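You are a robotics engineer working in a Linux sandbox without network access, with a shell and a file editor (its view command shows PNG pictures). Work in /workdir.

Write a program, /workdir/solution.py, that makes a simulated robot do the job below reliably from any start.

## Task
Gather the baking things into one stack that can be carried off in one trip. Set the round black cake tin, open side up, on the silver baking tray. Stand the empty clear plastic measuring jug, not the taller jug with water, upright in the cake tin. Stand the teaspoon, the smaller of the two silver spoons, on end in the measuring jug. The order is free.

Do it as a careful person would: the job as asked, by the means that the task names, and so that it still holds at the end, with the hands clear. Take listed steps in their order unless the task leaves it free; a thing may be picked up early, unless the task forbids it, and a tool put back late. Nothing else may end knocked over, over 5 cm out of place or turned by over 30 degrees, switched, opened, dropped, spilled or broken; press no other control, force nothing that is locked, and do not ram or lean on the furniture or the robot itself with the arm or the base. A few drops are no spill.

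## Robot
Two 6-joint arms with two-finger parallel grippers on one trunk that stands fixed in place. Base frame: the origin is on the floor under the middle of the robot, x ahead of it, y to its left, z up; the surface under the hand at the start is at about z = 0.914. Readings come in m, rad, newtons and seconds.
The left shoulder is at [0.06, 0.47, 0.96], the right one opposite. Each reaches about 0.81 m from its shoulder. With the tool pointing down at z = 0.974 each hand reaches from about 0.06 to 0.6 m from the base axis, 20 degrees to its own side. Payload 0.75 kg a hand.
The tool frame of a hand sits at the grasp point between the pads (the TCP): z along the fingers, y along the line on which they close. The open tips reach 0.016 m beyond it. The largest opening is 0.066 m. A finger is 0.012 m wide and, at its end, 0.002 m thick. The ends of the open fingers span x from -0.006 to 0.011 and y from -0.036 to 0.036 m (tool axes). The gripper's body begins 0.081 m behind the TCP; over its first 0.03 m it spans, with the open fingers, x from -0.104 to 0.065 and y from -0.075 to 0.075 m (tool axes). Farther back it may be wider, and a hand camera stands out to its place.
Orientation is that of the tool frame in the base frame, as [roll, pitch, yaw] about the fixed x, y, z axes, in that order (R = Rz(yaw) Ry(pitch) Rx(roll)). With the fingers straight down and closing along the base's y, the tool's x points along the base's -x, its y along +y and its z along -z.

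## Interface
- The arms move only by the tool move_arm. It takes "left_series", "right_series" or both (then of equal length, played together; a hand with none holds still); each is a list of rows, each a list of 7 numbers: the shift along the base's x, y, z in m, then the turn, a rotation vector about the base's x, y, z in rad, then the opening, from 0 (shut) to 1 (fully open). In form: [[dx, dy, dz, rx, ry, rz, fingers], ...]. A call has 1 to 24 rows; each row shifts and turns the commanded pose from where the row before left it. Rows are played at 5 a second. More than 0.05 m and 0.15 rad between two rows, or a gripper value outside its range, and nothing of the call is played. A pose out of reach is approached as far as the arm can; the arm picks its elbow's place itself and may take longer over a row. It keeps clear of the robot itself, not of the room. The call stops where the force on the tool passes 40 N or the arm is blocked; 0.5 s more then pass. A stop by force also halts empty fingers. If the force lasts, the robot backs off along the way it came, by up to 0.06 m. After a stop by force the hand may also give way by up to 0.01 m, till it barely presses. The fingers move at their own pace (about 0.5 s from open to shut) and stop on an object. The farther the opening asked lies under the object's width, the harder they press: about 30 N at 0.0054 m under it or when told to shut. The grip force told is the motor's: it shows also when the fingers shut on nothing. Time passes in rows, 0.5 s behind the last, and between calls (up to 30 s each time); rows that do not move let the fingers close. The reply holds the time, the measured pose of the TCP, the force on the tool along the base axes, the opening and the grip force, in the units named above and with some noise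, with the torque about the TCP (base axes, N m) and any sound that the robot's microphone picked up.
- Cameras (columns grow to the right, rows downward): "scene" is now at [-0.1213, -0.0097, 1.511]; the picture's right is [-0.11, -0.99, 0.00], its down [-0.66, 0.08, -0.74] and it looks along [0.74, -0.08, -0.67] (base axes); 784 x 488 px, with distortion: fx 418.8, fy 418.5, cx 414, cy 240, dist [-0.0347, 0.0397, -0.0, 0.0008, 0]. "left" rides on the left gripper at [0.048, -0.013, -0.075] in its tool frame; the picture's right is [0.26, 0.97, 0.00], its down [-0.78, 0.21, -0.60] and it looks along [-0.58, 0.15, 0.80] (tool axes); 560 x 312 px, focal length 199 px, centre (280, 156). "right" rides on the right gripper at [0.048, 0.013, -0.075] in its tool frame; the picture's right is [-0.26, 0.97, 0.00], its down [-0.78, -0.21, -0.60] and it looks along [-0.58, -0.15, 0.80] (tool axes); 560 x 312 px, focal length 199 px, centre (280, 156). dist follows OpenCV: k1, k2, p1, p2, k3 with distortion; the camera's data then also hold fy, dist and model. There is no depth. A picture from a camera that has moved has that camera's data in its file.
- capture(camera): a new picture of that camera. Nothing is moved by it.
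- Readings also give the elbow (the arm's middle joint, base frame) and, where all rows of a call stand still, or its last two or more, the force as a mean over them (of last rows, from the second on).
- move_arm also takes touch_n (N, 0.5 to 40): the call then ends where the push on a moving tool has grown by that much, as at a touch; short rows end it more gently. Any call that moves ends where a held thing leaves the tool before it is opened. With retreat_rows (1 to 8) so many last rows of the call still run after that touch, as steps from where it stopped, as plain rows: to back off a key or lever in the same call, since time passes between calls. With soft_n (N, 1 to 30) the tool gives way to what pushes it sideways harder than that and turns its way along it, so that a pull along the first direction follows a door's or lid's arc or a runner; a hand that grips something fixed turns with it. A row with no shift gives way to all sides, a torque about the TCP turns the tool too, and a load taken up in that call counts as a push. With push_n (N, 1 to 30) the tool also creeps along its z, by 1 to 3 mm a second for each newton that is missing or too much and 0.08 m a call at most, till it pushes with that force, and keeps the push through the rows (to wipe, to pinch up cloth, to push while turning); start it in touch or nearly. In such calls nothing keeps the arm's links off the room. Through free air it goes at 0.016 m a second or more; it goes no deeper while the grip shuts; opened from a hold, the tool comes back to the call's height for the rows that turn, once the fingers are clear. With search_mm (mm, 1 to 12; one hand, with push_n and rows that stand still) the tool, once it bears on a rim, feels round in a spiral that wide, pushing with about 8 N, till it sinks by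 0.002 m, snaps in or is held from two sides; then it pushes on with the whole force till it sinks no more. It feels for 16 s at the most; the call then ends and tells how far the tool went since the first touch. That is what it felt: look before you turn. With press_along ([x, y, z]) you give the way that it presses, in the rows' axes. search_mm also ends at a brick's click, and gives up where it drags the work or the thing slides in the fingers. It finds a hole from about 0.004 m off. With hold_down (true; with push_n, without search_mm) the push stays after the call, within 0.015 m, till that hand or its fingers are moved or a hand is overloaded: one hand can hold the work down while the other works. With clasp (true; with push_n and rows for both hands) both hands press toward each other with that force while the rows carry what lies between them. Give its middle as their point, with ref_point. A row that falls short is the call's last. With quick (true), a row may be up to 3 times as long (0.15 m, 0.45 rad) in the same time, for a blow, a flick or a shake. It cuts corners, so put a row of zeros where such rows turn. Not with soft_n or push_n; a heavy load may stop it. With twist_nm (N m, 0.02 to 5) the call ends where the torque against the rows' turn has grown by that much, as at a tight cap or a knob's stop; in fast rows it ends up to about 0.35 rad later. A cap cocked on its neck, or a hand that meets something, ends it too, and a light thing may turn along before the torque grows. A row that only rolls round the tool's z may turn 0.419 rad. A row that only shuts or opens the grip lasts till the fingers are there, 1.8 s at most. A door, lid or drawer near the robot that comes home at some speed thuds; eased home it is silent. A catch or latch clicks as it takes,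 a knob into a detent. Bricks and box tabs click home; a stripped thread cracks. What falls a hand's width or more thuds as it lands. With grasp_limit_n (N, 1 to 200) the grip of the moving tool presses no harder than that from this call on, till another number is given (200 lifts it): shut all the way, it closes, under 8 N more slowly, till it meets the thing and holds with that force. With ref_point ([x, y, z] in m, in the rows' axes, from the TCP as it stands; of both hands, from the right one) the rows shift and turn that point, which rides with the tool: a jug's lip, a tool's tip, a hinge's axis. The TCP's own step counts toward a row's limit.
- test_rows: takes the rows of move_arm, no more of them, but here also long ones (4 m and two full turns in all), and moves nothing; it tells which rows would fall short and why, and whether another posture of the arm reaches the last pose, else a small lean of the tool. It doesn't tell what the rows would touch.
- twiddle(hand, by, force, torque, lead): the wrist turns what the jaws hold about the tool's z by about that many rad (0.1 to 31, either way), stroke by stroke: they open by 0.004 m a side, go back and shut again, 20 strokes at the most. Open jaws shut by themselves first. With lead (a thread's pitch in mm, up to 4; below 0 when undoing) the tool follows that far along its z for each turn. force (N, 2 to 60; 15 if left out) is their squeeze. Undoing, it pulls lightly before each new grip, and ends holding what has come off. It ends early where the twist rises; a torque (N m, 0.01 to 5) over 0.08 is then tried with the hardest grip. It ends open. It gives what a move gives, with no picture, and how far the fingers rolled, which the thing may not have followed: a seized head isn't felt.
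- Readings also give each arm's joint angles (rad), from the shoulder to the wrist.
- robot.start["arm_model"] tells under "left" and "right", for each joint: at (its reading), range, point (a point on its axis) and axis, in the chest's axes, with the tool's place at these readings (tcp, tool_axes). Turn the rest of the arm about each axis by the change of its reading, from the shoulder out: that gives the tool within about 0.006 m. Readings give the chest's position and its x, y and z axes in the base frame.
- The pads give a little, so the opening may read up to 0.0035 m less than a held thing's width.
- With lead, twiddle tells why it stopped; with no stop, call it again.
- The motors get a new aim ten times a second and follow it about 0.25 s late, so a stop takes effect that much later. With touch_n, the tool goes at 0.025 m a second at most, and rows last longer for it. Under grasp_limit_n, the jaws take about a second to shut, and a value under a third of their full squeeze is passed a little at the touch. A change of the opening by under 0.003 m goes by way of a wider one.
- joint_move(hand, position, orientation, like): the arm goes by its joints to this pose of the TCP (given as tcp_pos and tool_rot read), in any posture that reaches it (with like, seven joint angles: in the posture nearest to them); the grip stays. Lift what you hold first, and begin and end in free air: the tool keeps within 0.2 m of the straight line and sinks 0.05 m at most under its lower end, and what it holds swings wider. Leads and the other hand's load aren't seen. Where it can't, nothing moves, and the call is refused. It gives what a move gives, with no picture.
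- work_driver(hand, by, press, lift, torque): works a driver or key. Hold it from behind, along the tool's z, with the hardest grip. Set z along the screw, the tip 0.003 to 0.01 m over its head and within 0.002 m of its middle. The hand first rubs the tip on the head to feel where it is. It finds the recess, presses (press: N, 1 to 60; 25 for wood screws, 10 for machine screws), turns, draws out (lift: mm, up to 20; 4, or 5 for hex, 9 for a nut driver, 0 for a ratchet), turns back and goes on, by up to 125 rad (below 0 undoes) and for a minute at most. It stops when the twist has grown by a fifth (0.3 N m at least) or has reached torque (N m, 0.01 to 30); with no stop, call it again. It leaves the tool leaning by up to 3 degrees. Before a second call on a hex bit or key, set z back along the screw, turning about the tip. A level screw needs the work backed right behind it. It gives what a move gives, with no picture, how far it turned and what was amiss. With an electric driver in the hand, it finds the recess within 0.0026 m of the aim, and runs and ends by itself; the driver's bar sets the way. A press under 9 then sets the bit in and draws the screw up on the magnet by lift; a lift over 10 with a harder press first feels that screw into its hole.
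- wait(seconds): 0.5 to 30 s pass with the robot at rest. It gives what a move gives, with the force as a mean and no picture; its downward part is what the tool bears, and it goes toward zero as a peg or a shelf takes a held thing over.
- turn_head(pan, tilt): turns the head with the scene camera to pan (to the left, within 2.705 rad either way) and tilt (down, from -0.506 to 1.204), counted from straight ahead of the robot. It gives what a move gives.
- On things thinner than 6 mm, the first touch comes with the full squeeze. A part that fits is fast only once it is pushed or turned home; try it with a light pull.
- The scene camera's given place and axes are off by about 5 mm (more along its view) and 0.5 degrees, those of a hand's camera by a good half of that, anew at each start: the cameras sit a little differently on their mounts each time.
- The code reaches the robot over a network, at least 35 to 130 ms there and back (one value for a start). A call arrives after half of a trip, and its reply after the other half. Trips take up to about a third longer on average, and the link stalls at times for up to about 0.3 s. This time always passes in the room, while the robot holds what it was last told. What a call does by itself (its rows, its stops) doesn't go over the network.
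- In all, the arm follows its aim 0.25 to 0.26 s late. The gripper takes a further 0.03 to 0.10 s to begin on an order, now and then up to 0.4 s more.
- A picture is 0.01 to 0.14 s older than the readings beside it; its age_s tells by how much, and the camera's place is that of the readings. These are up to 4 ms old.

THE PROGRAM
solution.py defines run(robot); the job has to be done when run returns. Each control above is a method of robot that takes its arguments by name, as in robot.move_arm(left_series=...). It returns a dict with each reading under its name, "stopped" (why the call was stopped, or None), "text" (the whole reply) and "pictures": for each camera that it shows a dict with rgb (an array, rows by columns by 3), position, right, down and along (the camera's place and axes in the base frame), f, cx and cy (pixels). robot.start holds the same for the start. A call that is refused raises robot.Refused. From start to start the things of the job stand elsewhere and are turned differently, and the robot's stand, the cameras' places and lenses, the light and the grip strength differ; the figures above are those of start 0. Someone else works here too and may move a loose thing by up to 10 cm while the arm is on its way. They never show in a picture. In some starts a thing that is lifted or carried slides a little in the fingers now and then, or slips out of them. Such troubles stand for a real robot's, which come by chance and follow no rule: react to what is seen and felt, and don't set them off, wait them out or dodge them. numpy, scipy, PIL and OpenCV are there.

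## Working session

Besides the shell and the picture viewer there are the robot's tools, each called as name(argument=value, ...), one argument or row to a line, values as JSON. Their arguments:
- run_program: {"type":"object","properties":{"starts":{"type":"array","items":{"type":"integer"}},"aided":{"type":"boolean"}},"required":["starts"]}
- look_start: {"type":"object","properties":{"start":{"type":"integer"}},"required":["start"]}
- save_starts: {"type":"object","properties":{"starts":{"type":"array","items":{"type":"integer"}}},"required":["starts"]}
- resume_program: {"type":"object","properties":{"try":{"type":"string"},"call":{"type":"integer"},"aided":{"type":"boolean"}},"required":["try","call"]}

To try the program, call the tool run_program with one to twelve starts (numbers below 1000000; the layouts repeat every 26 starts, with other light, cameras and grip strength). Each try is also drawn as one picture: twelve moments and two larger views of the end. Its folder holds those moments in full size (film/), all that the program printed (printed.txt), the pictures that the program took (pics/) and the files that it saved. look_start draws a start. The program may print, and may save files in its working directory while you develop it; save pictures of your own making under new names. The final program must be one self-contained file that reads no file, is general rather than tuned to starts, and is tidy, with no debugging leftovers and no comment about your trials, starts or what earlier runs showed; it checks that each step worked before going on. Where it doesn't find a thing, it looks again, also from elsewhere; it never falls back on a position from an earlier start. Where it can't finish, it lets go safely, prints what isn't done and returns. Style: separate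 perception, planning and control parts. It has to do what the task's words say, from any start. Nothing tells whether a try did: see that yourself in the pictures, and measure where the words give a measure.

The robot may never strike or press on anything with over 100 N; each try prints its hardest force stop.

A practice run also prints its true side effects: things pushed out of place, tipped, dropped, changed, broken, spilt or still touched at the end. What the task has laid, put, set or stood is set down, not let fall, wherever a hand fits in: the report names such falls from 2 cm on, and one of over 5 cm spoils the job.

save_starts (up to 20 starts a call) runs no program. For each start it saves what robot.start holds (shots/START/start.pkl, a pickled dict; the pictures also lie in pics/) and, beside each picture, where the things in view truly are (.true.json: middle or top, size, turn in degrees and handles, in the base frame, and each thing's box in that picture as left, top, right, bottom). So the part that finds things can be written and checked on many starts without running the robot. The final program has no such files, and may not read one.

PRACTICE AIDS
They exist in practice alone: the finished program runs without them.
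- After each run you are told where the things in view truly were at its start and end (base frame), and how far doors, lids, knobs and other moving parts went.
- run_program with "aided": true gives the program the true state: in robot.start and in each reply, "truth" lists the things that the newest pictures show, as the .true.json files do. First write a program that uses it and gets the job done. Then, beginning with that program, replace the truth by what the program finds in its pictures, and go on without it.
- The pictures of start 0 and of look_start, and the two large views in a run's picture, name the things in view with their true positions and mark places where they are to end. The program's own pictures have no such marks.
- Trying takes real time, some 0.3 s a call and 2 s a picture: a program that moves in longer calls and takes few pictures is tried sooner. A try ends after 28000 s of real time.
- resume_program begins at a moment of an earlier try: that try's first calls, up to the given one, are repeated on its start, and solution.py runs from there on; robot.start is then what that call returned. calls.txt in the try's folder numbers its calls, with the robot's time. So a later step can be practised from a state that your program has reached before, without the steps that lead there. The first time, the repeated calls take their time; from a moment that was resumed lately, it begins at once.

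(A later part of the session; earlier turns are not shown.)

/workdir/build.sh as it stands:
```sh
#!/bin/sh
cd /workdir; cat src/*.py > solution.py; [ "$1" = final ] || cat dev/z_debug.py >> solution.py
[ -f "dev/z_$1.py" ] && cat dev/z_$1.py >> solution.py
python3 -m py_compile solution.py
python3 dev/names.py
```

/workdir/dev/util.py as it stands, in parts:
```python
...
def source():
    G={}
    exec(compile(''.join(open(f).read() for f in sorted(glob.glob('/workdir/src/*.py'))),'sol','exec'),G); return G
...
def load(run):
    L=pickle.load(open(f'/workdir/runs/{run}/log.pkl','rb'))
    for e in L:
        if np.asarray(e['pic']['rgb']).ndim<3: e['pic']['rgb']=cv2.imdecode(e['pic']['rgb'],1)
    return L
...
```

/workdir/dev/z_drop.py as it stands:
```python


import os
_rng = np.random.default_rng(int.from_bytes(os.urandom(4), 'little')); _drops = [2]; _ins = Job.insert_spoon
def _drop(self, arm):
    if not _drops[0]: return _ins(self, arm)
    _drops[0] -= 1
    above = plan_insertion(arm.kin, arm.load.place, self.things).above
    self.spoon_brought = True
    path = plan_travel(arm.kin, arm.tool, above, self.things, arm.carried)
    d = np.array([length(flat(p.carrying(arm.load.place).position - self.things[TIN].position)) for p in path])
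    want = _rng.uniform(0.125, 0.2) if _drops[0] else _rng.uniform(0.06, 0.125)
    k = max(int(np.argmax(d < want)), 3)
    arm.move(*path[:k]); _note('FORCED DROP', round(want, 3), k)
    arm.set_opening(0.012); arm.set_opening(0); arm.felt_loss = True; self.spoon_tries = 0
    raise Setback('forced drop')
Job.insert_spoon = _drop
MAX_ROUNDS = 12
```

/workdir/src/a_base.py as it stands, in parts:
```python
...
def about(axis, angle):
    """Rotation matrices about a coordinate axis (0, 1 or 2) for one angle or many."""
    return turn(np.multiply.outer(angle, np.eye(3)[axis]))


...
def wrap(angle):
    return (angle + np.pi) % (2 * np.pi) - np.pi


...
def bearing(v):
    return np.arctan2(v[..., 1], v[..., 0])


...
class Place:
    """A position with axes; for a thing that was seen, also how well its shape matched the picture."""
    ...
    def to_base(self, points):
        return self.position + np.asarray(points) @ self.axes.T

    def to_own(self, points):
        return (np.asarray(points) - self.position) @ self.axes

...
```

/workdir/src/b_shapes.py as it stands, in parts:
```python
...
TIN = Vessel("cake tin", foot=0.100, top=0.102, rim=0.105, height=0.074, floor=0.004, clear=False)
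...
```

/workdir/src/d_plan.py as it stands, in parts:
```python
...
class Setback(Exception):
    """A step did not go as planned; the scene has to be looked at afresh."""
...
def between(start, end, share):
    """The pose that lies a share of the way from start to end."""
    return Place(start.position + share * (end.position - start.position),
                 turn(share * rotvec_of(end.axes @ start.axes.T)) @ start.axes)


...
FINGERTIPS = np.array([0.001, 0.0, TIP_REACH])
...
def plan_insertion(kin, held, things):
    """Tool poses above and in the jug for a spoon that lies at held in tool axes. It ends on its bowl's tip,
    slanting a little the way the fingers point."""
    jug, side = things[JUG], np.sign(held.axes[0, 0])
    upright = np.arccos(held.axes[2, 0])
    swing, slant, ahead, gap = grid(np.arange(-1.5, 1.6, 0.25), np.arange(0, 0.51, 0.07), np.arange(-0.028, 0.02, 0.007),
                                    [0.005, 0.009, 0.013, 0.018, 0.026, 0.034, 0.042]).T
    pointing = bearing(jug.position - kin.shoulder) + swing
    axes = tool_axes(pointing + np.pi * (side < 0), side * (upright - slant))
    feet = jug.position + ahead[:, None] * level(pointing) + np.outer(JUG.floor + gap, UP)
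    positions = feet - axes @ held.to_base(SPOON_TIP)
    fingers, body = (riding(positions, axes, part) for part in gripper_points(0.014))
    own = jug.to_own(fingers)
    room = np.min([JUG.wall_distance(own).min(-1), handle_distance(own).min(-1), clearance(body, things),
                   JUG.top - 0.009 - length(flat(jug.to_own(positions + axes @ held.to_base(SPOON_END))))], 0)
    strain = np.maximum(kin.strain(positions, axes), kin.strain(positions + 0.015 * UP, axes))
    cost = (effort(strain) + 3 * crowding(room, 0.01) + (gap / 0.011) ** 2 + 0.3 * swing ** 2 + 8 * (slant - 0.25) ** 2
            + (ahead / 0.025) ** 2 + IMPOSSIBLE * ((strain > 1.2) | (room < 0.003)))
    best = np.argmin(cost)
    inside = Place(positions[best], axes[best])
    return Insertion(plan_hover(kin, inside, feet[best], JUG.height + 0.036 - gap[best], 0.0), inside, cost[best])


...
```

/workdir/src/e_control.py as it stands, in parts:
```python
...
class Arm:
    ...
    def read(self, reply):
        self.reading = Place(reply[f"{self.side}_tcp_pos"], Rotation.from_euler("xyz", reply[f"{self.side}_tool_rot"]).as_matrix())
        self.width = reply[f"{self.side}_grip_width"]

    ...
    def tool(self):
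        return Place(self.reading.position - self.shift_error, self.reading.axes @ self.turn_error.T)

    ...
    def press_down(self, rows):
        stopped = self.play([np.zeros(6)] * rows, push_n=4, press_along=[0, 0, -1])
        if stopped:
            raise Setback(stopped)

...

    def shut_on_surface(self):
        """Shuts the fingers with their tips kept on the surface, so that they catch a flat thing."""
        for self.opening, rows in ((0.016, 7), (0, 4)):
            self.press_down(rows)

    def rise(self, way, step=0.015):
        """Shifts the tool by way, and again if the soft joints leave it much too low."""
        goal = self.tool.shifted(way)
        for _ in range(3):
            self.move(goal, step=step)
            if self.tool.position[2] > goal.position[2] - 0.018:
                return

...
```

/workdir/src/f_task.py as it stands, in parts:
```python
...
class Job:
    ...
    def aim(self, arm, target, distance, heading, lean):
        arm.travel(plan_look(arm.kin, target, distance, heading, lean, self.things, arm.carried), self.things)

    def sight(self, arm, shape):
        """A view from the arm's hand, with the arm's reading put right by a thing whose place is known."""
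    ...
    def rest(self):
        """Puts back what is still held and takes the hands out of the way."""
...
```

run_program(
  starts=[73,76,90,81,93,71],
  aided=true,
)

```text
start 73: the program ran to its end; ended at 173 s after 98 calls; force stops 0; side effects: none; picture: runs/022_start73/film.png
truly, at the start (base frame, m): cake tin middle [0.505, -0.39, 0.951], turned 176.0 degrees; baking tray middle [0.5, -0.05, 0.923], turned 0.0 degrees; measuring jug middle [0.644, 0.255, 0.986], turned 167.0 degrees; teaspoon middle [0.436, 0.178, 0.921], turned 49.0 degrees; measuring jug top [0.658, 0.252, 0.918], turned 167.0 degrees
truly, at the end (base frame, m): cake tin middle [0.434, -0.041, 0.955], turned 173.0 degrees; baking tray middle [0.5, -0.05, 0.923], turned 0.0 degrees; measuring jug middle [0.436, -0.034, 0.994], turned -175.0 degrees; teaspoon middle [0.456, -0.032, 0.974], turned -175.0 degrees; measuring jug top [0.45, -0.033, 0.926], turned -175.0 degrees; dinner plate middle [0.48, 0.595, 0.933], turned -73.0 degrees; dinner plate middle [0.48, 0.595, 0.926], turned -90.0 degrees
Looking again: the cake tin slid in the fingers.
The stack is complete.

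start 76: the program ran to its end; ended at 137 s after 76 calls; force stops 0; side effects: none; picture: runs/022_start76/film.png
truly, at the start (base frame, m): cake tin middle [0.427, -0.395, 0.951], turned 144.0 degrees; baking tray middle [0.5, -0.05, 0.923], turned 0.0 degrees; measuring jug middle [0.624, 0.283, 0.986], turned 102.0 degrees; teaspoon middle [0.32, 0.3, 0.921], turned 72.0 degrees; measuring jug top [0.627, 0.269, 0.918], turned 102.0 degrees
truly, at the end (base frame, m): cake tin middle [0.435, -0.041, 0.955], turned 146.0 degrees; baking tray middle [0.5, -0.05, 0.923], turned 0.0 degrees; measuring jug middle [0.423, -0.037, 0.994], turned 31.0 degrees; teaspoon middle [0.424, -0.062, 0.99], turned 136.0 degrees; measuring jug top [0.411, -0.044, 0.926], turned 31.0 degrees; dinner plate middle [0.48, 0.595, 0.933], turned -73.0 degrees; dinner plate middle [0.48, 0.595, 0.926], turned -90.0 degrees
The stack is complete.

start 90: the program ran to its end; ended at 143 s after 79 calls; force stops 0; side effects: none; picture: runs/022_start90/film.png
truly, at the start (base frame, m): cake tin middle [0.511, -0.199, 0.951], turned 167.0 degrees; baking tray middle [0.485, 0.089, 0.923], turned 0.0 degrees; measuring jug middle [0.493, 0.441, 0.986], turned -174.0 degrees; teaspoon middle [0.332, 0.351, 0.921], turned 105.0 degrees; measuring jug top [0.508, 0.443, 0.918], turned -174.0 degrees
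truly, at the end (base frame, m): cake tin middle [0.437, 0.09, 0.955], turned 156.0 degrees; baking tray middle [0.485, 0.089, 0.923], turned 0.0 degrees; measuring jug middle [0.446, 0.09, 0.994], turned -161.0 degrees; teaspoon middle [0.468, 0.066, 0.992], turned 142.0 degrees; measuring jug top [0.46, 0.095, 0.926], turned -161.0 degrees; dinner plate middle [0.43, 0.745, 0.933], turned -73.0 degrees; dinner plate middle [0.43, 0.745, 0.926], turned -90.0 degrees
The stack is complete.

start 81: the program ran to its end; ended at 247 s after 133 calls; force stops 0; side effects: none; picture: runs/022_start81/film.png
truly, at the start (base frame, m): cake tin middle [0.5, -0.34, 0.951], turned 12.0 degrees; baking tray middle [0.5, 0.05, 0.923], turned 0.0 degrees; measuring jug middle [0.628, 0.311, 0.986], turned -132.0 degrees; teaspoon middle [0.462, 0.371, 0.921], turned 121.0 degrees; measuring jug top [0.638, 0.322, 0.918], turned -132.0 degrees
truly, at the end (base frame, m): cake tin middle [0.463, 0.052, 0.955], turned 98.0 degrees; baking tray middle [0.5, 0.05, 0.923], turned 0.0 degrees; measuring jug middle [0.474, 0.055, 0.994], turned -149.0 degrees; teaspoon middle [0.473, 0.086, 0.991], turned -61.0 degrees; measuring jug top [0.487, 0.063, 0.926], turned -149.0 degrees; dinner plate middle [0.48, 0.695, 0.933], turned -73.0 degrees; dinner plate middle [0.48, 0.695, 0.926], turned -90.0 degrees
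Looking again: the cake tin is not in the fingers.
Looking again: the teaspoon is not in the fingers.
Looking again: the teaspoon is not in the fingers.
The stack is complete.

start 93: the program ran to its end; ended at 134 s after 73 calls; force stops 0; side effects: none; picture: runs/022_start93/film.png
truly, at the start (base frame, m): cake tin middle [0.437, -0.297, 0.951], turned 98.0 degrees; baking tray middle [0.427, 0.006, 0.923], turned -178.0 degrees; measuring jug middle [0.639, 0.305, 0.986], turned -164.0 degrees; teaspoon middle [0.333, 0.329, 0.921], turned 30.0 degrees; measuring jug top [0.653, 0.309, 0.918], turned -164.0 degrees
truly, at the end (base frame, m): cake tin middle [0.423, 0.008, 0.955], turned 89.0 degrees; baking tray middle [0.427, 0.006, 0.923], turned -178.0 degrees; measuring jug middle [0.433, 0.013, 0.994], turned -135.0 degrees; teaspoon middle [0.459, 0.004, 0.991], turned 113.0 degrees; measuring jug top [0.443, 0.023, 0.926], turned -135.0 degrees; dinner plate middle [0.48, 0.645, 0.933], turned -73.0 degrees; dinner plate middle [0.48, 0.645, 0.926], turned -90.0 degrees
The stack is complete.

start 71: the program ran to its end; ended at 136 s after 75 calls; force stops 0; side effects: none; picture: runs/022_start71/film.png
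truly, at the start (base frame, m): cake tin middle [0.563, -0.308, 0.951], turned 130.0 degrees; baking tray middle [0.5, 0.05, 0.923], turned 0.0 degrees; measuring jug middle [0.529, 0.289, 0.986], turned 180.0 degrees; teaspoon middle [0.316, 0.36, 0.921], turned 79.0 degrees; measuring jug top [0.544, 0.289, 0.918], turned 180.0 degrees
truly, at the end (base frame, m): cake tin middle [0.458, 0.051, 0.955], turned 128.0 degrees; baking tray middle [0.5, 0.05, 0.923], turned 0.0 degrees; measuring jug middle [0.469, 0.059, 0.994], turned -146.0 degrees; teaspoon middle [0.502, 0.059, 0.989], turned 134.0 degrees; measuring jug top [0.481, 0.067, 0.926], turned -146.0 degrees; dinner plate middle [0.48, 0.695, 0.933], turned -73.0 degrees; dinner plate middle [0.48, 0.695, 0.926], turned -90.0 degrees
The stack is complete.
```

```bash
cd /workdir && OMP_NUM_THREADS=1 python3 -m dev.rep 022 | sed 's/.*| sp z/ sp z/' ; tail -22 runs/022_start73/out.txt; grep -h -o "spoon fall [^|]*" <(OMP_NUM_THREADS=1 python3 -m dev.rep 016 017 018 019 020) 
```

```text
 sp z933 F9 w7.2 | spoon fall 13 t73>66 at 11,12 jug t0 moved 0
    hand .89 .80 .93 .91 .81 ; held .97 .96 .95 .85 .79 .78 ; spoon_evidence  1.000
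 sp z928 F8 w1.4 | spoon fall 19 t101>51 at 4,-13 jug t0 moved 5
    hand .92 .92 .74 .92 .89 .90 ; held .96 .97 .95 .95 .87 .68 .73 ; the cake tin slid in the fingers; spoon_evidence  1.000
 sp z930 F10 w7.5 | spoon fall 4 t77>68 at 12,4 jug t0 moved 6
    hand .91 .74 .94 .92 .84 ; held .96 .93 .96 .72 .61 .42 ; spoon_evidence  1.000
 sp z925 F10 w7.2
    hand .89 .90 .89 .92 .91 .90 .85 .88 .85 ; held .97 .96 .95 .96 .88 .73 .82 .83 ; the cake tin is not in the fingers; the teaspoon is not in the fingers; the teaspoon is not in the fingers; spoon_evidence  0.000; spoon_evidence  1.000
 sp z926 F9 w8.2 | spoon fall 1 t76>73 at -25,10 jug t0 moved 0
    hand .89 .85 .91 .91 .90 .87 ; held .98 .96 .96 .87 .70 .82 .85 ; spoon_evidence  0.875
 sp z932 F8 w1.6 | spoon fall 12 t96>95 at 21,1 jug t0 moved 0
    hand .89 .65 .92 .89 .88 ; held .97 .95 .84 .90 .70 .83 ; spoon_evidence  1.000
  = find_teaspoon_handle  <439,180,914 y47 t0 m0.95>
86 147.9 l shut_on_surface/press_down 398,147,928 off -3,3,-16 Fz 10.5 w 16.8  spoon[439,176,921 y45 t6 f912]
87 150.3 l shut_on_surface/press_down 399,147,928 off -2,3,-16 Fz 8.2 w 1.4  spoon[451,155,925 y17 t91 f905]
88 151.9 l rise/move 395,148,949 off -6,5,-40 Fz -10.9 w 1.4  spoon[447,157,945 y17 t93 f926]
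89 153.3 l rise/move 399,146,972 off -6,4,-40 Fz -9.1 w 1.4  spoon[451,154,969 y17 t91 f949]
  = plan_insertion  <436,-14,1229 y128 t117 m0.00> <462,-49,1054 y128 t137 m0.00> 2.007
90 159.0 l travel/move 431,-12,1249 off -2,2,-27 Fz -15.3 w 1.3  spoon[434,-20,1196 y-130 t98 f1126]
91 159.9 l travel/move 436,-21,1238 off -2,1,-28 Fz -16.5 w 1.3  spoon[436,-30,1185 y-135 t101 f1115]
92 PIC 26 scene insert_spoon/check_unmoved/scene spoon[437,-30,1185 y-135 t101 f1115]
  = find_again cake tin <428,-40,918 y0 t0 m0.94>
93 163.0 l settle/move 449,-40,1109 off -4,3,-21 Fz 7.8 w 1.3  spoon[441,-39,1057 y169 t101 f986]
94 165.6 l insert_spoon/move 459,-52,1044 off -5,3,-27 Fz -5.6 w 1.3  spoon[447,-45,993 y157 t101 f923]
95 166.6 l let_go/set_opening 459,-52,1044 off -5,3,-27 Fz -6.4 w 20.5  jug[436,-34,994 y-175 t0 f922] spoon[456,-32,974 y-175 t51 f916] jb[450,-33,926]
96 168.6 l rise/move 452,-43,1119 off -3,2,-27 Fz -13.1 w 20.5  
97 173.2 l travel/move 248,598,1216 off 3,6,-20 Fz 10.7 w 65.6  
98 PIC 27 scene next_step/survey/scene 
  = find_vessel cake tin <432,-40,914 y0 t0 m0.93>
  = find_tray  <494,-50,914 y-0 t0 m0.97>
  = find_vessel cake tin <429,-40,918 y0 t0 m0.93>
  = find_jug  <447,-33,922 y170 t0 m0.68>
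  = spoon_evidence  1.000
  = find_teaspoon  <134,6,914 y94 t0 m0.34>
spoon fall 17 t70>66 at 18,7 jug t0 moved 0
spoon fall 12 t76>68 at 14,-8 jug t0 moved 0
spoon fall 2 t96>95 at 17,-6 jug t0 moved 0
spoon fall 10 t83>74 at 20,-5 jug t0 moved 0
spoon fall 12 t77>75 at 27,11 jug t0 moved 0
spoon fall 0 t87>85 at -41,-8 jug t0 moved 0
spoon fall 12 t78>71 at 19,4 jug t0 moved 0
spoon fall 5 t79>75 at 28,7 jug t0 moved 1
spoon fall 9 t80>67 at 7,2 jug t0 moved 0
spoon fall 7 t80>75 at -25,2 jug t0 moved 0
spoon fall 0 t7>7 at 91,-97 jug t0 moved 8
spoon fall 13 t77>69 at 16,-2 jug t0 moved 0
```

```bash
cd /workdir && cat dev/t8.py; cat dev/t15.py; cat dev/util.py; cat dev/t18.py
```

```text
from dev.util import *
import time
from multiprocessing import Pool
globals().update(source())
st=pickle.load(open('shots/0/start.pkl','rb')); KL,KR=Kinematics(st,'left'),Kinematics(st,'right')
def layout(s):
    T={}
    for c in ('scene','left','right'):
        for t in json.load(open(f'shots/{s}/pics/000_{c}.true.json'))['things']: T[t['name'] if 'centre' in t else 'jb']=t
    return {n:Place(flat(np.array(t.get('centre',t.get('top'))))+.914*UP,about(2,np.radians(t['yaw']))) for n,t in T.items()}
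def one(s):
    P=layout(s)
    if 'jb' not in P: return f'{s} -'
    th={TIN:P['cake tin'],TRAY:P['baking tray'],JUG:P['jb']}; o=[]; t0=time.time()
    try:
        for v,K in ((TIN,KR),(JUG,KL)):
            p=plan_transfer(K,v,plan_tin_places(th[TRAY],KL.shoulder) if v is TIN else plan_jug_places(th[TIN],KL.shoulder),th)
            pk=th[v].carrying(p.grip); m,e=plan_carry(K,v,th[v],pk,p); tp=e.carrying(p.grip.relative(Place(np.zeros(3)))).tilt
            o.append(f"lean {np.pi-p.grip.tilt:.1f} s {K.strain(pk.position,pk.axes):.1f}/{K.strain(m.position,m.axes):.1f}/{K.strain(e.position,e.axes):.1f} tip {tp:.2f} "+(f"sh {length(flat(p.middle-th[TRAY].position))*1e3:.0f}" if v is TIN else f"at {np.degrees(bearing(p.grip.position)):.0f} sh {length(flat(p.middle-th[TIN].position))*1e3:.0f}"))
            th[v]=Place(seat(v,p.middle,p.yaw),about(2,p.yaw))
        g=P['teaspoon'].carrying(plan_spoon_grip(KL,P['teaspoon'],th)); h=g.relative(squared(P['teaspoon'],g)); o.append(f"sp {(np.pi-g.tilt)*np.sign(h.axes[0,0]):.1f} s {KL.strain(g.position,g.axes):.1f}")
        hi,lo,c=plan_insertion(KL,h,th); f=th[JUG].to_own(lo.carrying(h).to_base([.07,0,.008]))
        o.append(f"ins {np.pi-lo.tilt:.2f}/{np.pi-hi.tilt:.2f} gap {f[2]*1e3-4:.0f} r {length(flat(f))*1e3:.0f} s {KL.strain(lo.position,lo.axes):.1f}/{KL.strain(hi.position,hi.axes):.1f} room {wall_distance(th[JUG].to_own(lo.to_base(np.concatenate(gripper_points(.014)))),JUG).min()*1e3:.0f} c {c:.1f}")
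    except Setback as e: o.append(str(e))
    return f"{s} {' | '.join(o)}"
if __name__=='__main__': print('\n'.join(Pool(2).map(one,range(26))))
"""spoon planner options for the perceived state of runs"""
from dev.util import *
import re,time
globals().update(source())
st=pickle.load(open('shots/0/start.pkl','rb')); KL,KR=Kinematics(st,'left'),Kinematics(st,'right')
def P(s): 
    x,y,z,yaw=map(float,re.search(r'<(-?\d+),(-?\d+),(-?\d+) y(-?\d+)',s).groups()); return Place(np.array([x,y,z])/1e3,about(2,np.radians(yaw)))
def state(d):
    L=open(d+'/out.txt').read().split('\n'); i=[k for k,l in enumerate(L) if 'plan_spoon_grip' in l][-1]
    last=lambda n:P([l for l in L[:i] if n in l][-1])
    return last('find_teaspoon '),{TIN:last('find_vessel'),TRAY:last('find_tray'),JUG:last('find_jug')}
if __name__=='__main__':
  for d in sorted(sum((glob.glob(f'runs/{p}*') for p in sys.argv[1:]),[])):
    sp,th=state(d); o=[]
    for K in (KL,KR):
        t0=time.time(); g=plan_spoon_grip(K,sp,th); dt=time.time()-t0
        if not g: o.append('none'); continue
        g=sp.carrying(g); q=squared(sp,g); h=g.relative(q)
        hi,lo,c=plan_insertion(K,h,th); f=th[JUG].to_own(lo.carrying(h).to_base([.07,0,.008]))
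        o.append(f"lean {(np.pi-g.tilt)*np.sign(h.axes[0,0]):.2f} skew {wrap(q.yaw-sp.yaw):.2f} gap {f[2]*1e3-4:.0f} r {length(flat(f))*1e3:.0f} c {c:.1f} {dt:.1f}s")
    print(d[5:],' | '.join(o))
import cv2,numpy as np,pickle,glob,sys,json
def source():
    G={}
    exec(compile(''.join(open(f).read() for f in sorted(glob.glob('/workdir/src/*.py'))),'sol','exec'),G); return G
def sheet(ims,cols,path='dev/v.png',size=None):
    if size: ims=[cv2.resize(i,size,interpolation=cv2.INTER_AREA if size[0]<i.shape[1] else cv2.INTER_CUBIC) for i in ims]
    ims=[np.dstack([i]*3) if i.ndim==2 else i for i in ims]
    while len(ims)%cols: ims.append(np.zeros_like(ims[0]))
    g=np.vstack([np.hstack(ims[i:i+cols]) for i in range(0,len(ims),cols)])
    cv2.imwrite(path,g[:,:,::-1] if g.ndim==3 else g)
def lab(im,t):
    im=np.ascontiguousarray(im).copy(); cv2.putText(im,str(t),(4,16),0,0.55,(255,255,0),1,cv2.LINE_AA); return im
def up(im,k): return cv2.resize(im,None,fx=k,fy=k,interpolation=cv2.INTER_CUBIC)
def dots(im,px,k,col=(0,255,0),r=1):
    for p in px:
        if np.abs(p).max()<3000: cv2.circle(im,tuple(int(v) for v in np.round((p+0.5)*k-0.5)),r,col,-1)
    return im
def draw(G,view,shape,place,im=None,col=(0,255,0),k=2):
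    if im is None: im=up(view.rgb,k)
    _,px,n,seen,us=G['outline_samples'](view,shape,place.position[None],place.axes,60)[:5]
    dots(im,px[seen&~us],k,(255,0,0)); return dots(im,px[us],k,col)
def load(run):
    L=pickle.load(open(f'/workdir/runs/{run}/log.pkl','rb'))
    for e in L:
        if np.asarray(e['pic']['rgb']).ndim<3: e['pic']['rgb']=cv2.imdecode(e['pic']['rgb'],1)
    return L
def crop(im,c,w,h):
    x=int(np.clip(c[0]-w/2,0,im.shape[1]-w)); y=int(np.clip(c[1]-h/2,0,im.shape[0]-h)); return im[y:y+h,x:x+w]
def norm(a,lo=None,hi=None):
    lo=np.percentile(a,1) if lo is None else lo; hi=np.percentile(a,99) if hi is None else hi
    return (np.clip((a-lo)/(hi-lo),0,1)*255).astype(np.uint8)
from dev.util import *
G=source(); globals().update(G)
import re
def hv(e):
    pos,ax,se,te,w=e['arms'][e['cam']]; rd=Place(pos,ax); tool=Place(pos-se,ax@te.T)
    v=View(e['pic']); c=tool.carrying(rd.relative(Place(v.position,v.axes))); v.position,v.axes=c.position,c.axes
    return v.without([tool.to_base(finger_corners(s,w)) for s in(-1,1)],8),tool
if __name__=='__main__':
    L=load(sys.argv[1]); ims=[]; x,y,yaw=eval(sys.argv[3]); exp=Place([x,y,.914],about(2,np.radians(yaw))); B=[]
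    for i in eval(sys.argv[2]):
        v,tool=hv(L[i]); S=Silhouettes(v,exp.position,0.06,least_share=.35); f=find_teaspoon_handle(v,exp); print(S.scale,f.position,f.match,v.position)
        p,w,_=TEASPOON.pattern(.002,.0005); p=p[np.abs(w-.5)<.45]
        im=up(v.rgb,2); dots(im,v.project(exp.to_base(p)),2,(0,0,255)); dots(im,v.project(f.to_base(p)),2,(0,255,0))
        ims.append(im[:400,300:860]); B.append(up(norm(S.image*(.4+.6*S.usable),0,1),2)[:400,300:860])
    sheet(ims+B,len(ims))
```

```bash
cd /workdir && sed -n '/take_spoon\|stand_spoon/,$p' runs/022_start81/out.txt | cut -c1-190 | grep -v "find_vessel\|find_tray\|touch_down\|sink/press"
```

```text
73 PIC 25 left take_spoon/hand_view/look 
  = find_teaspoon  <456,370,914 y122 t0 m0.90>
74 126.9 l travel/move 484,328,974 off -2,7,-9 Fz -4.6 w 37.9  
75 128.0 l settle/move 485,323,965 off 0,5,-7 Fz 3.8 w 37.9  
76 PIC 26 left close_look/hand_view/look 
  = find_teaspoon_handle  <455,374,914 y122 t0 m0.92>
77 130.2 l settle/move 483,325,942 off -1,2,-10 Fz 5.0 w 37.9  
78 131.2 l settle/move 483,328,940 off -1,2,-14 Fz 3.5 w 37.9  
79 132.1 l settle/move 482,329,939 off -2,3,-20 Fz -2.8 w 37.9  
82 PIC 27 left close_look/hand_view/look 
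  = find_teaspoon_handle  <456,376,914 y122 t0 m0.92>
83 139.1 l shut_on_surface/press_down 484,328,926 off 0,3,-33 Fz 7.3 w 16.0  
84 141.1 l shut_on_surface/press_down 484,329,926 off -1,3,-33 Fz 9.3 w 7.5  spoon[462,371,921 y120 t4 f913]
85 142.7 l rise/move 482,328,955 off -2,2,-49 Fz -8.2 w 7.5  spoon[460,370,951 y121 t6 f941]
  = plan_insertion  <483,67,1232 y136 t123 m0.00> <501,50,1057 y136 t134 m0.00> 1.313
86 145.9 l travel/move 488,208,1188 off 0,0,0 Fz 4.9 w 0.0 row 12 (left hand): the held thing left the tool spoon[534,213,921 y10 t18 f910]
SETBACK the teaspoon is not in the fingers
87 146.8 l let_go/set_opening 488,209,1186 off 0,1,-2 Fz 0.4 w 37.8  
88 148.8 l rise/move 464,220,1253 off 4,1,-9 Fz -12.8 w 37.8  
89 152.0 l travel/move 243,599,1215 off 5,6,-4 Fz 9.3 w 66.2  
90 PIC 28 scene next_step/survey/scene 
  = find_jug  <487,63,922 y-148 t0 m0.76>
  = spoon_evidence  0.000
  = find_teaspoon  <533,213,914 y11 t0 m0.83>
  = plan_spoon_grip  None
  = plan_spoon_grip  None
  = plan_cramped_grip  <-12,2,19 y-178 t166 m0.00>
91 163.2 l travel/move 298,72,1126 off 0,5,-7 Fz -9.1 w 30.2  
92 PIC 29 left sight/hand_view/look 
  = find_from_hand cake tin <445,53,904 y0 t2 m0.88>
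93 166.6 l travel/move 500,219,993 off -1,3,-2 Fz 2.6 w 30.2  
94 168.8 l settle/move 512,215,939 off -2,2,-1 Fz 6.7 w 30.2  
97 174.9 l shut_on_surface/press_down 512,217,934 off -1,4,-6 Fz 5.8 w 16.4  
98 177.2 l shut_on_surface/press_down 513,216,934 off 0,4,-7 Fz 7.4 w 5.8  spoon[534,217,921 y12 t23 f909]
99 178.8 l rise/move 511,217,958 off -2,4,-27 Fz -6.8 w 1.6  spoon[532,221,949 y19 t87 f929]
100 179.9 l rise/move 513,216,970 off -1,4,-35 Fz -6.2 w 1.6  spoon[534,220,961 y19 t86 f941]
  = plan_spoon_spot  <398,335,914 y-15 t0 m0.00>
101 182.8 l put_back/move 516,216,1116 off 5,2,-35 Fz -6.1 w 1.6  spoon[537,219,1110 y21 t79 f1082]
102 185.2 l travel/move 375,343,992 off 0,3,-16 Fz 3.2 w 1.6  spoon[395,340,981 y-7 t85 f963]
103 186.7 l settle/move 378,344,955 off -1,4,-7 Fz 6.5 w 1.6  spoon[398,340,945 y-8 t86 f926]
104 187.7 l settle/move 377,343,943 off -3,4,-9 Fz 1.1 w 1.6  spoon[397,340,931 y-8 t87 f915]
107 192.2 l let_go/set_opening 379,338,935 off -1,0,-17 Fz 7.7 w 28.8  spoon[401,346,921 y3 t13 f911]
108 193.9 l rise/move 371,348,994 off -3,2,-32 Fz -8.4 w 29.3  
109 196.6 l travel/move 250,597,1215 off 5,5,-27 Fz -8.7 w 65.9  
110 PIC 30 scene next_step/survey/scene 
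  = find_jug  <487,63,922 y-148 t0 m0.76>
  = find_teaspoon  <402,348,914 y5 t0 m0.91>
  = plan_spoon_grip  <-55,0,16 y0 t146 m0.00>
111 206.6 l travel/move 323,174,1143 off -1,2,-18 Fz 7.9 w 37.4  
112 PIC 31 left sight/hand_view/look 
  = find_from_hand cake tin <449,48,916 y-0 t2 m0.85>
113 211.8 l travel/move 377,346,1006 off 0,2,-27 Fz 3.8 w 37.4  
114 PIC 32 left take_spoon/hand_view/look 
  = find_teaspoon  <397,343,914 y7 t0 m0.91>
115 215.9 l travel/move 341,338,984 off -2,4,-17 Fz 6.9 w 37.4  
116 217.3 l settle/move 343,336,962 off -2,3,-17 Fz 6.8 w 37.4  
117 PIC 33 left close_look/hand_view/look 
  = find_teaspoon_handle  <396,353,914 y9 t0 m0.96>
118 219.3 l settle/move 342,344,942 off -2,3,-18 Fz 6.5 w 37.4  
124 PIC 34 left close_look/hand_view/look 
  = find_teaspoon_handle  <398,356,914 y10 t0 m0.96>
125 230.1 l shut_on_surface/press_down 343,344,924 off -1,3,-36 Fz 8.3 w 16.2  
126 231.7 l shut_on_surface/press_down 344,344,925 off 0,3,-36 Fz 9.7 w 7.2  spoon[402,344,922 y4 t21 f910]
127 233.2 l rise/move 340,346,956 off -4,5,-49 Fz -10.6 w 0.9  spoon[399,345,948 y-4 t80 f929]
  = plan_insertion  <480,70,1233 y136 t124 m0.00> <501,51,1060 y136 t137 m0.00> 0.687
128 238.9 l travel/move 474,80,1240 off 1,4,-47 Fz -16.3 w 1.0  spoon[491,69,1183 y43 t105 f1114]
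129 240.1 l travel/move 479,72,1233 off 0,0,0 Fz -9.5 w 0.3 row 1 (left hand): the held thing left the tool jug[474,55,994 y-149 t0 f922] spoon[473,86,991 y-61 t71 f922] jb[487,63,926]
SETBACK the teaspoon is not in the fingers
130 241.1 l let_go/set_opening 479,72,1233 off 0,0,0 Fz 7.1 w 38.1  
131 243.0 l rise/move 448,103,1314 off 1,2,6 Fz -19.7 w 38.1  
132 246.6 l travel/move 245,599,1216 off 4,7,12 Fz 9.8 w 65.9  
133 PIC 35 scene next_step/survey/scene 
  = find_jug  <488,63,922 y-148 t0 m0.76>
  = spoon_evidence  1.000
  = find_teaspoon  <134,402,914 y-95 t0 m0.43>
```

```bash
cd /workdir && for d in runs/01[2-9]* runs/020* runs/022*; do n=$(grep -c "SETBACK.*\(slid\|not in the fingers\)" $d/out.txt); [ $n -gt 0 ] && echo $d $(grep -h "SETBACK.*\(slid\|not in the fingers\)" $d/out.txt | sed 's/SETBACK the //;s/ in the fingers/;/'); done; ls -d runs/01[2-9]* runs/020* runs/022* | wc -l
sed -i 's/wall_distance(th\[JUG\].to_own(lo.to_base(np.concatenate(gripper_points(.014)))),JUG)/JUG.wall_distance(th[JUG].to_own(lo.to_base(np.concatenate(gripper_points(.014)))))/; s/r {length(flat(f))\*1e3:.0f}/ahead {(th[JUG].axes@f)@unit(flat(lo.axes[:,2]))*1e3:.0f} slant {np.arccos(-lo.carrying(h).axes[2,0]):.2f}/' dev/t8.py; OMP_NUM_THREADS=1 python3 -m dev.t8 | sed 's/ lean.*| sp / /'
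```

```text
runs/014_start8 cake tin is not; cake tin is not;
runs/015_start15 measuring jug is not;
runs/015_start18 teaspoon is not;
runs/017_start15 teaspoon is not;
runs/017_start17 cake tin slid;
runs/018_start29 cake tin is not;
runs/018_start48 cake tin slid;
runs/019_start30 teaspoon is not;
runs/019_start48 teaspoon is not; teaspoon is not;
runs/020_start63 teaspoon is not;
runs/020_start65 measuring jug is not; teaspoon is not; teaspoon is not;
runs/022_start73 cake tin slid;
runs/022_start81 cake tin is not; teaspoon is not; teaspoon is not;
66
0 0.6 s 0.0 | ins 0.76/1.04 gap 5 ahead 0 slant 0.21 s 0.1/0.5 room 7 c 0.8
1 0.6 s 0.0 | ins 0.76/0.86 gap 5 ahead -0 slant 0.21 s 0.0/0.5 room 7 c 0.7
2 0.6 s 0.0 | ins 0.76/0.91 gap 5 ahead 0 slant 0.21 s 0.0/0.4 room 7 c 0.7
3 0.5 s 0.2 | ins 0.79/0.99 gap 9 ahead -7 slant 0.28 s 0.0/0.4 room 7 c 1.3
4 0.6 s 0.0 | ins 0.76/0.89 gap 5 ahead 0 slant 0.21 s 0.0/0.4 room 7 c 0.7
5 0.5 s 0.0 | ins 0.79/0.94 gap 9 ahead -7 slant 0.28 s 0.0/0.4 room 7 c 1.3
6 0.6 s 0.0 | ins 0.76/0.99 gap 5 ahead 0 slant 0.21 s 0.0/0.5 room 7 c 0.7
7 0.6 s 0.0 | ins 0.76/0.99 gap 5 ahead 0 slant 0.21 s 0.0/0.4 room 7 c 0.7
8 0.6 s 0.0 | ins 0.76/1.01 gap 5 ahead -0 slant 0.21 s 0.1/0.6 room 7 c 0.7
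9 0.6 s 0.0 | ins 0.76/0.99 gap 5 ahead -0 slant 0.21 s 0.0/0.5 room 7 c 0.7
10 0.6 s 0.0 | ins 0.76/0.79 gap 5 ahead 0 slant 0.21 s 0.0/0.4 room 7 c 0.7
11 0.6 s 0.0 | ins 0.76/0.99 gap 5 ahead 0 slant 0.21 s 0.0/0.4 room 7 c 0.7
12 -0.5 s 0.0 | ins 0.79/0.91 gap 5 ahead -7 slant 0.28 s 0.0/0.4 room 9 c 0.6
13 0.6 s 0.0 | ins 0.76/1.04 gap 5 ahead -0 slant 0.21 s 0.2/0.5 room 7 c 0.8
14 0.6 s 0.0 | ins 0.76/1.01 gap 5 ahead 0 slant 0.21 s 0.0/0.5 room 7 c 0.7
15 0.6 s 0.0 | ins 0.76/0.99 gap 5 ahead 0 slant 0.21 s 0.0/0.6 room 7 c 0.7
16 0.6 s 0.0 | ins 0.76/0.94 gap 5 ahead 0 slant 0.21 s 0.0/0.5 room 7 c 0.7
17 -
18 0.6 s 0.2 | ins 0.76/0.99 gap 5 ahead -0 slant 0.21 s 0.0/0.5 room 7 c 0.7
19 0.6 s 0.0 | ins 0.76/0.99 gap 5 ahead 0 slant 0.21 s 0.0/0.5 room 7 c 0.7
20 0.6 s 0.0 | ins 0.76/1.01 gap 5 ahead 0 slant 0.21 s 0.1/0.6 room 7 c 0.7
21 0.6 s 0.0 | ins 0.76/1.11 gap 5 ahead 0 slant 0.21 s 0.7/0.6 room 7 c 2.0
22 0.5 s 0.0 | ins 0.86/1.19 gap 13 ahead -0 slant 0.21 s 0.7/0.5 room 7 c 3.3
23 0.6 s 0.0 | ins 0.76/1.04 gap 5 ahead -0 slant 0.21 s 0.1/0.5 room 7 c 0.8
24 0.6 s 0.0 | ins 0.76/1.09 gap 5 ahead 0 slant 0.21 s 0.6/0.6 room 7 c 1.4
25 -grep: runs/012_start2/out.txt: No such file or directory
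bash: [: -gt: unary operator expected
grep: runs/013_start2/out.txt: No such file or directory
bash: [: -gt: unary operator expected
```

```bash
cd /workdir && python3 - <<'EOF'
from dev.ed import *
sub('d_plan.py','8 * (slant - 0.25) ** 2\n            + (ahead / 0.025) ** 2','12 * (slant - 0.23) ** 2\n            + ((ahead - 0.011) / 0.016) ** 2')
sub('d_plan.py','np.arange(0, 0.51, 0.07), np.arange(-0.028, 0.02, 0.007),','np.arange(0.1, 0.46, 0.05), np.arange(-0.02, 0.016, 0.005),')
EOF
OMP_NUM_THREADS=1 python3 -m dev.t8 | sed 's/ lean.*| sp / /' | awk 'NR==1||NR==4||NR==6||NR==13||NR==22||NR==23||NR==25'
```

```text
0 0.6 s 0.0 | ins 0.77/1.02 gap 9 ahead 0 slant 0.20 s 0.1/0.6 room 9 c 1.4
3 0.5 s 0.2 | ins 0.87/1.02 gap 5 ahead 5 slant 0.20 s 0.0/0.4 room 6 c 2.0
5 0.5 s 0.0 | ins 0.87/0.97 gap 5 ahead 5 slant 0.20 s 0.0/0.4 room 6 c 2.0
12 -0.5 s 0.0 | ins 0.82/0.92 gap 5 ahead -0 slant 0.25 s 0.0/0.5 room 9 c 0.7
21 0.6 s 0.0 | ins 0.87/1.15 gap 9 ahead 15 slant 0.10 s 0.4/0.6 room 7 c 1.9
22 0.5 s 0.0 | ins 0.92/1.22 gap 13 ahead 10 slant 0.15 s 0.5/0.5 room 7 c 2.7
24 0.6 s 0.0 | ins 0.87/1.15 gap 9 ahead 15 slant 0.10 s 0.3/0.5 room 7 c 1.7
```

```bash
cd /workdir && cat > dev/t21.py <<'EOF'
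"""spoon grips: offsets and whether it rolled"""
from dev.util import *
import re
globals().update(source())
rows=[]
for d in sorted(sum((glob.glob(f'runs/{p}*') for p in sys.argv[1:]),[])):
    try: E=pickle.load(open(d+'/ev.pkl','rb')); txt=open(d+'/out.txt').read().split('\n')
    except Exception: continue
    for i,e in enumerate(E):
        if 'shut_on_surface' in e['tag'] and 'shut_on_surface' not in E[i+1]['tag'] and 'take_spoon' in e['tag'] and e['truth']:
            j=i
            while 'shut_on_surface' in E[j]['tag']: j-=1
            k=[n for n,l in enumerate(txt) if l.startswith(f"{E[j+1]['n']} ")][0]
            x,y,z,yaw=map(float,re.search(r'<(-?\d+),(-?\d+),(-?\d+) y(-?\d+)',[l for l in txt[:k] if ' = ' in l][-1]).groups())
            sp=Place(np.array([x,y,z])/1e3,about(2,np.radians(yaw))); R=Rotation.from_euler('xyz',E[j]['rot']).as_matrix(); tool=Place(E[j]['pos']-E[j]['err'][0],R)
            o=sp.to_own(tool.to_base(FINGERTIPS))*1e3; a,b=E[j]['truth']['spoon'],e['truth']['spoon']; c=E[i+1]['truth']['spoon']
            ga,gb=[t[0]+about(2,np.radians(t[1]))@[-.045,0,0] for t in (a,b)]; mv=about(2,np.radians(a[1])).T@(gb-ga)*1e3
            rows.append((E[i+2]['w'],f"{d[5:]:14} x{o[0]:4.0f} y{o[1]:3.0f} moved {mv[1]:3.0f} dyaw {np.degrees(wrap(np.radians(b[1]-a[1]))):4.0f} t {a[2]}>{b[2]}>{c[2]} lean {np.pi-tool.tilt:.2f} bank {np.degrees(R[2,1]):4.1f} F{e['F'][2]:3.0f} dz{(e['pos'][2]-E[j]['pos'][2])*1e3:4.1f} w {e['w']*1e3:.1f}>{E[i+1]['w']*1e3:.1f}>{E[i+2]['w']*1e3:.1f}"))
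print('\n'.join(r[1] for r in sorted(rows)))
EOF
OMP_NUM_THREADS=1 python3 -m dev.t21 015 016 017 018 019 02
```

```text
017_start15    x -45 y  2 moved   1 dyaw    0 t 0>7>9 lean 0.60 bank -0.1 F  7 dz-0.6 w 7.4>7.4>0.0
019_start30    x -38 y -2 moved  -3 dyaw    1 t 0>1>1 lean 0.60 bank -0.1 F  7 dz-0.4 w 7.0>7.0>0.0
019_start48    x -44 y  1 moved   0 dyaw    1 t 0>1>1 lean 0.60 bank -0.7 F  6 dz-0.3 w 8.1>8.1>0.0
022_start81    x -46 y  1 moved   1 dyaw   -1 t 0>4>6 lean 0.50 bank  0.2 F  9 dz-0.7 w 7.5>7.5>0.0
020_start63    x -46 y  3 moved   2 dyaw    0 t 0>6>4 lean 0.60 bank -0.1 F  9 dz-0.8 w 7.2>7.2>0.1
020_start65    x -46 y  1 moved  -4 dyaw    2 t 13>16>21 lean 0.59 bank -0.6 F 10 dz-0.2 w 7.3>6.8>0.8
022_start81    x -47 y -2 moved  -3 dyaw    1 t 13>21>80 lean 0.60 bank  0.0 F 10 dz 0.1 w 7.2>0.9>1.0
022_start73    x -46 y  1 moved  -3 dyaw  -32 t 0>91>93 lean 0.61 bank -0.1 F  8 dz-0.3 w 1.4>1.4>1.4
022_start93    x -55 y  0 moved   8 dyaw  -10 t 1>88>87 lean 0.60 bank  0.0 F  8 dz 0.3 w 1.6>1.6>1.6
015_start20    x -47 y -4 moved  -4 dyaw   -5 t 13>83>82 lean 0.61 bank  0.4 F  4 dz-1.0 w 1.9>1.9>1.9
019_start47    x -46 y -1 moved  -6 dyaw  -33 t 0>90>93 lean 0.61 bank  0.1 F 11 dz-0.4 w 1.9>1.9>1.9
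015_start11    x -48 y  3 moved   1 dyaw    2 t 0>91>89 lean 0.61 bank -0.3 F  9 dz-0.6 w 2.0>2.0>2.0
015_start15    x -43 y -3 moved  -1 dyaw   -1 t 1>2>1 lean 0.60 bank  0.4 F  9 dz-0.9 w 5.9>5.4>5.4
019_start30    x -41 y  0 moved  -2 dyaw    2 t 18>13>12 lean 0.60 bank  0.3 F  9 dz-0.6 w 6.9>6.9>6.9
015_start18    x -44 y -4 moved  -3 dyaw    0 t 5>0>1 lean 0.60 bank -0.1 F  6 dz-0.4 w 7.0>7.1>7.1
021_start68    x -43 y -1 moved  -1 dyaw    0 t 0>2>1 lean 0.60 bank  0.2 F  9 dz-0.4 w 7.2>7.1>7.1
018_start30    x -38 y -0 moved  -1 dyaw    0 t 0>3>2 lean 0.60 bank -0.1 F  7 dz 0.0 w 7.4>7.2>7.2
021_start67    x -53 y  1 moved   0 dyaw   -1 t 1>3>5 lean 0.60 bank -0.2 F  6 dz-0.6 w 7.2>7.2>7.2
022_start71    x -42 y -2 moved  -2 dyaw   -8 t 0>7>5 lean 0.60 bank  0.4 F  9 dz-0.4 w 7.2>7.2>7.2
018_start27    x -51 y  1 moved  -0 dyaw    0 t 0>0>2 lean 0.60 bank -0.0 F  7 dz-0.3 w 7.3>7.3>7.3
019_start50    x -45 y -1 moved  -6 dyaw    2 t 0>1>3 lean 0.61 bank  0.4 F  9 dz-0.4 w 7.4>7.4>7.3
020_start60    x -47 y  3 moved   4 dyaw    1 t 0>10>8 lean 0.61 bank  0.2 F 11 dz-0.1 w 7.3>7.3>7.3
020_start74    x -44 y  1 moved   2 dyaw    4 t 0>7>6 lean 0.50 bank -0.9 F  7 dz-0.2 w 7.3>7.3>7.3
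015_start8     x -42 y  1 moved   0 dyaw    1 t 0>1>3 lean 0.60 bank  0.2 F  7 dz-0.1 w 7.4>7.4>7.4
020_start65    x -46 y -0 moved  -2 dyaw    2 t 18>21>21 lean 0.60 bank -0.0 F  9 dz-0.4 w 7.4>7.4>7.4
022_start76    x -43 y  0 moved  -5 dyaw    2 t 0>7>10 lean 0.60 bank  0.5 F 10 dz-0.1 w 7.5>7.4>7.4
015_start16    x -44 y  3 moved   5 dyaw   -3 t 0>5>4 lean 0.61 bank -0.5 F  6 dz 0.0 w 7.6>7.6>7.5
015_start24    x -47 y  0 moved  -4 dyaw    1 t 0>1>4 lean 0.61 bank  0.1 F 10 dz-0.3 w 7.5>7.5>7.5
019_start31    x -45 y  2 moved   1 dyaw  -17 t 0>0>2 lean 0.50 bank -0.1 F  9 dz-0.5 w 7.5>7.5>7.5
015_start13    x -45 y  1 moved  -3 dyaw    2 t 0>3>5 lean 0.58 bank -1.3 F 10 dz-0.2 w 7.7>7.6>7.6
015_start14    x -46 y  0 moved  -1 dyaw    0 t 0>0>2 lean 0.60 bank  0.2 F  7 dz-0.2 w 7.6>7.6>7.6
017_start15    x -43 y  1 moved   1 dyaw   -1 t 176>177>176 lean 0.50 bank  0.2 F  8 dz-0.7 w 7.6>7.6>7.6
018_start26    x -43 y -0 moved   2 dyaw   -1 t 18>18>15 lean 0.60 bank -0.4 F  8 dz 0.0 w 7.7>7.7>7.6
015_start19    x -42 y -1 moved  -5 dyaw   -9 t 0>4>6 lean 0.61 bank  0.2 F  6 dz-0.7 w 7.7>7.7>7.7
015_start10    x -45 y  2 moved   2 dyaw   -1 t 0>3>3 lean 0.58 bank -0.6 F 11 dz-0.4 w 7.8>7.8>7.8
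017_start17    x -43 y -2 moved   2 dyaw   25 t 0>7>7 lean 0.39 bank  0.3 F  7 dz-0.3 w 7.8>7.8>7.8
018_start50    x -44 y -2 moved  -7 dyaw    2 t 0>0>2 lean 0.61 bank  0.6 F  9 dz 0.0 w 7.9>7.9>7.8
020_start62    x -46 y  3 moved   2 dyaw   -1 t 0>4>4 lean 0.59 bank -0.6 F 10 dz-0.3 w 7.8>7.8>7.8
021_start66    x -45 y  1 moved  -2 dyaw    1 t 0>1>1 lean 0.60 bank -0.1 F  9 dz-0.5 w 7.8>7.8>7.8
021_start70    x -45 y -2 moved  -2 dyaw    1 t 0>2>2 lean 0.61 bank  0.0 F  6 dz-0.6 w 7.9>7.8>7.8
018_start29    x -48 y  2 moved   1 dyaw   -4 t 0>8>8 lean 0.50 bank -0.1 F  8 dz-0.7 w 7.7>7.9>7.9
018_start48    x -44 y  1 moved   2 dyaw   -2 t 0>6>5 lean 0.50 bank -0.7 F  7 dz-0.5 w 7.9>7.9>7.9
018_start25    x -48 y -1 moved  -3 dyaw    2 t 0>0>2 lean 0.60 bank -0.4 F 13 dz-0.9 w 8.0>8.0>8.0
018_start47    x -45 y  1 moved   3 dyaw   18 t 0>2>4 lean 0.15 bank -0.1 F 14 dz-0.2 w 8.0>8.0>8.0
020_start61    x -45 y  0 moved   0 dyaw    0 t 0>0>2 lean 0.61 bank -0.3 F  8 dz 0.0 w 8.0>8.0>8.0
019_start48    x -43 y  0 moved  -1 dyaw    2 t 0>1>3 lean 0.58 bank -1.1 F  7 dz-0.2 w 8.2>8.1>8.1
020_start38    x -47 y -1 moved  -0 dyaw   -2 t 0>3>5 lean 0.51 bank -0.4 F 11 dz-0.1 w 8.1>8.0>8.1
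020_start64    x -51 y -1 moved  -2 dyaw   -3 t 0>0>2 lean 0.50 bank -0.5 F 10 dz-0.1 w 8.2>8.1>8.1
022_start90    x -47 y -0 moved   0 dyaw    0 t 0>2>4 lean 0.51 bank -0.6 F  9 dz-0.1 w 8.2>8.2>8.2
018_start20    x -53 y -3 moved  -4 dyaw    1 t 0>1>3 lean 0.60 bank  0.3 F  8 dz-0.4 w 8.4>8.4>8.4
018_start23    x -48 y -2 moved   0 dyaw    0 t 0>5>4 lean 0.60 bank -0.5 F 10 dz-0.1 w 8.4>8.4>8.4
020_start65    x -36 y  3 moved   0 dyaw    0 t 7>7>7 lean 0.72 bank  1.5 F  9 dz 0.3 w 9.2>9.2>9.2
019_start38    x -47 y -2 moved   0 dyaw    0 t 0>0>0 lean 0.49 bank -0.5 F 14 dz-0.1 w 0.2>35.7>37.6
019_start38    x -44 y -1 moved   0 dyaw    0 t 0>0>0 lean 0.50 bank -0.6 F 10 dz-0.1 w 0.0>37.2>37.7
019_start38    x -44 y -2 moved   0 dyaw    0 t 0>0>0 lean 0.49 bank -0.5 F 10 dz 0.0 w 0.3>36.5>37.8
019_start38    x -45 y -1 moved   0 dyaw    0 t 0>0>0 lean 0.49 bank -0.4 F  8 dz 0.0 w 0.2>37.6>37.8
019_start38    x -47 y -2 moved   0 dyaw    0 t 0>0>0 lean 0.49 bank -0.5 F  9 dz 0.0 w 0.0>37.7>37.9
019_start48    x -44 y -1 moved  -2 dyaw    4 t 5>0>2 lean 0.60 bank -0.6 F  4 dz-0.3 w 8.1>0.0>37.9
019_start38    x -44 y  0 moved   0 dyaw    0 t 0>0>0 lean 0.50 bank -0.5 F 10 dz-0.1 w 0.0>37.8>38.0
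019_start38    x -44 y -1 moved   0 dyaw    0 t 0>0>0 lean 0.50 bank -0.6 F 10 dz 0.0 w 0.0>37.2>38.0
019_start38    x -47 y -1 moved   0 dyaw    0 t 0>0>0 lean 0.49 bank -0.6 F 13 dz-0.1 w 0.0>36.7>38.0
019_start38    x -48 y -2 moved   0 dyaw    0 t 0>0>0 lean 0.49 bank -0.7 F 10 dz-0.1 w 0.1>37.5>38.0
019_start38    x -43 y -2 moved   0 dyaw    0 t 0>0>0 lean 0.50 bank -0.6 F 13 dz-0.1 w 0.0>36.7>38.1
019_start38    x -45 y -3 moved   0 dyaw    0 t 0>0>0 lean 0.49 bank -0.6 F 11 dz 0.0 w 0.1>37.3>38.1
019_start38    x -47 y -2 moved   0 dyaw    0 t 0>0>0 lean 0.49 bank -0.7 F 14 dz-0.2 w 0.3>36.9>38.1
019_start38    x -47 y -3 moved   0 dyaw    0 t 0>0>0 lean 0.50 bank -0.6 F 10 dz 0.1 w 0.0>37.2>38.1
015_start18    x -42 y -2 moved  -2 dyaw    1 t 0>1>8 lean 0.60 bank  0.2 F  6 dz-0.4 w 6.9>0.1>38.2
019_start38    x -45 y -1 moved   0 dyaw    0 t 0>0>0 lean 0.49 bank -0.6 F 12 dz 0.0 w 0.2>37.0>38.4
```

```bash
cd /workdir && python3 - <<'EOF'
from dev.ed import *
between('e_control.py','    def shut_on_surface','    def rise','''    def shut_on_surface(self):
        """Shuts the fingers with their tips kept on the surface, so that they catch a flat thing by its edges.
        If it rolls up instead, they let it fall back once."""
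        for _ in range(2):
            for self.opening, rows in ((0.016, 7), (0, 4)):
                self.press_down(rows)
            if self.width > 0.004:
                return

''')
sub('d_plan.py','np.arange(0.1, 0.46, 0.05), np.arange(-0.02','np.arange(0.15, 0.46, 0.05), np.arange(-0.02')
sub('d_plan.py','((ahead - 0.011) / 0.016) ** 2','((ahead - 0.008) / 0.016) ** 2')
sub('d_plan.py','[0.005, 0.009, 0.013, 0.018, 0.026, 0.034, 0.042]','[0.005, 0.007, 0.01, 0.014, 0.019, 0.026, 0.034, 0.042]')
sub('/workdir/dev/z_drop.py','''    raise Setback('forced drop')
''','''    if not _drops[0]:
        self.rest()
        for a in self.arms:
            t = self.things[TIN].position
            self.aim(a, t, 0.33, bearing(t - a.kin.shoulder), -0.2); self.sight(a, TIN); self.rest()
        global MAX_ROUNDS
    raise Setback('forced drop')
''')
sub('/workdir/dev/z_drop.py','MAX_ROUNDS = 12','MAX_ROUNDS = 8')
sub('/workdir/dev/z_drop.py','        global MAX_ROUNDS\n','')
EOF
./build.sh drop
```

```text
undefined set() unused {'sys'}
```

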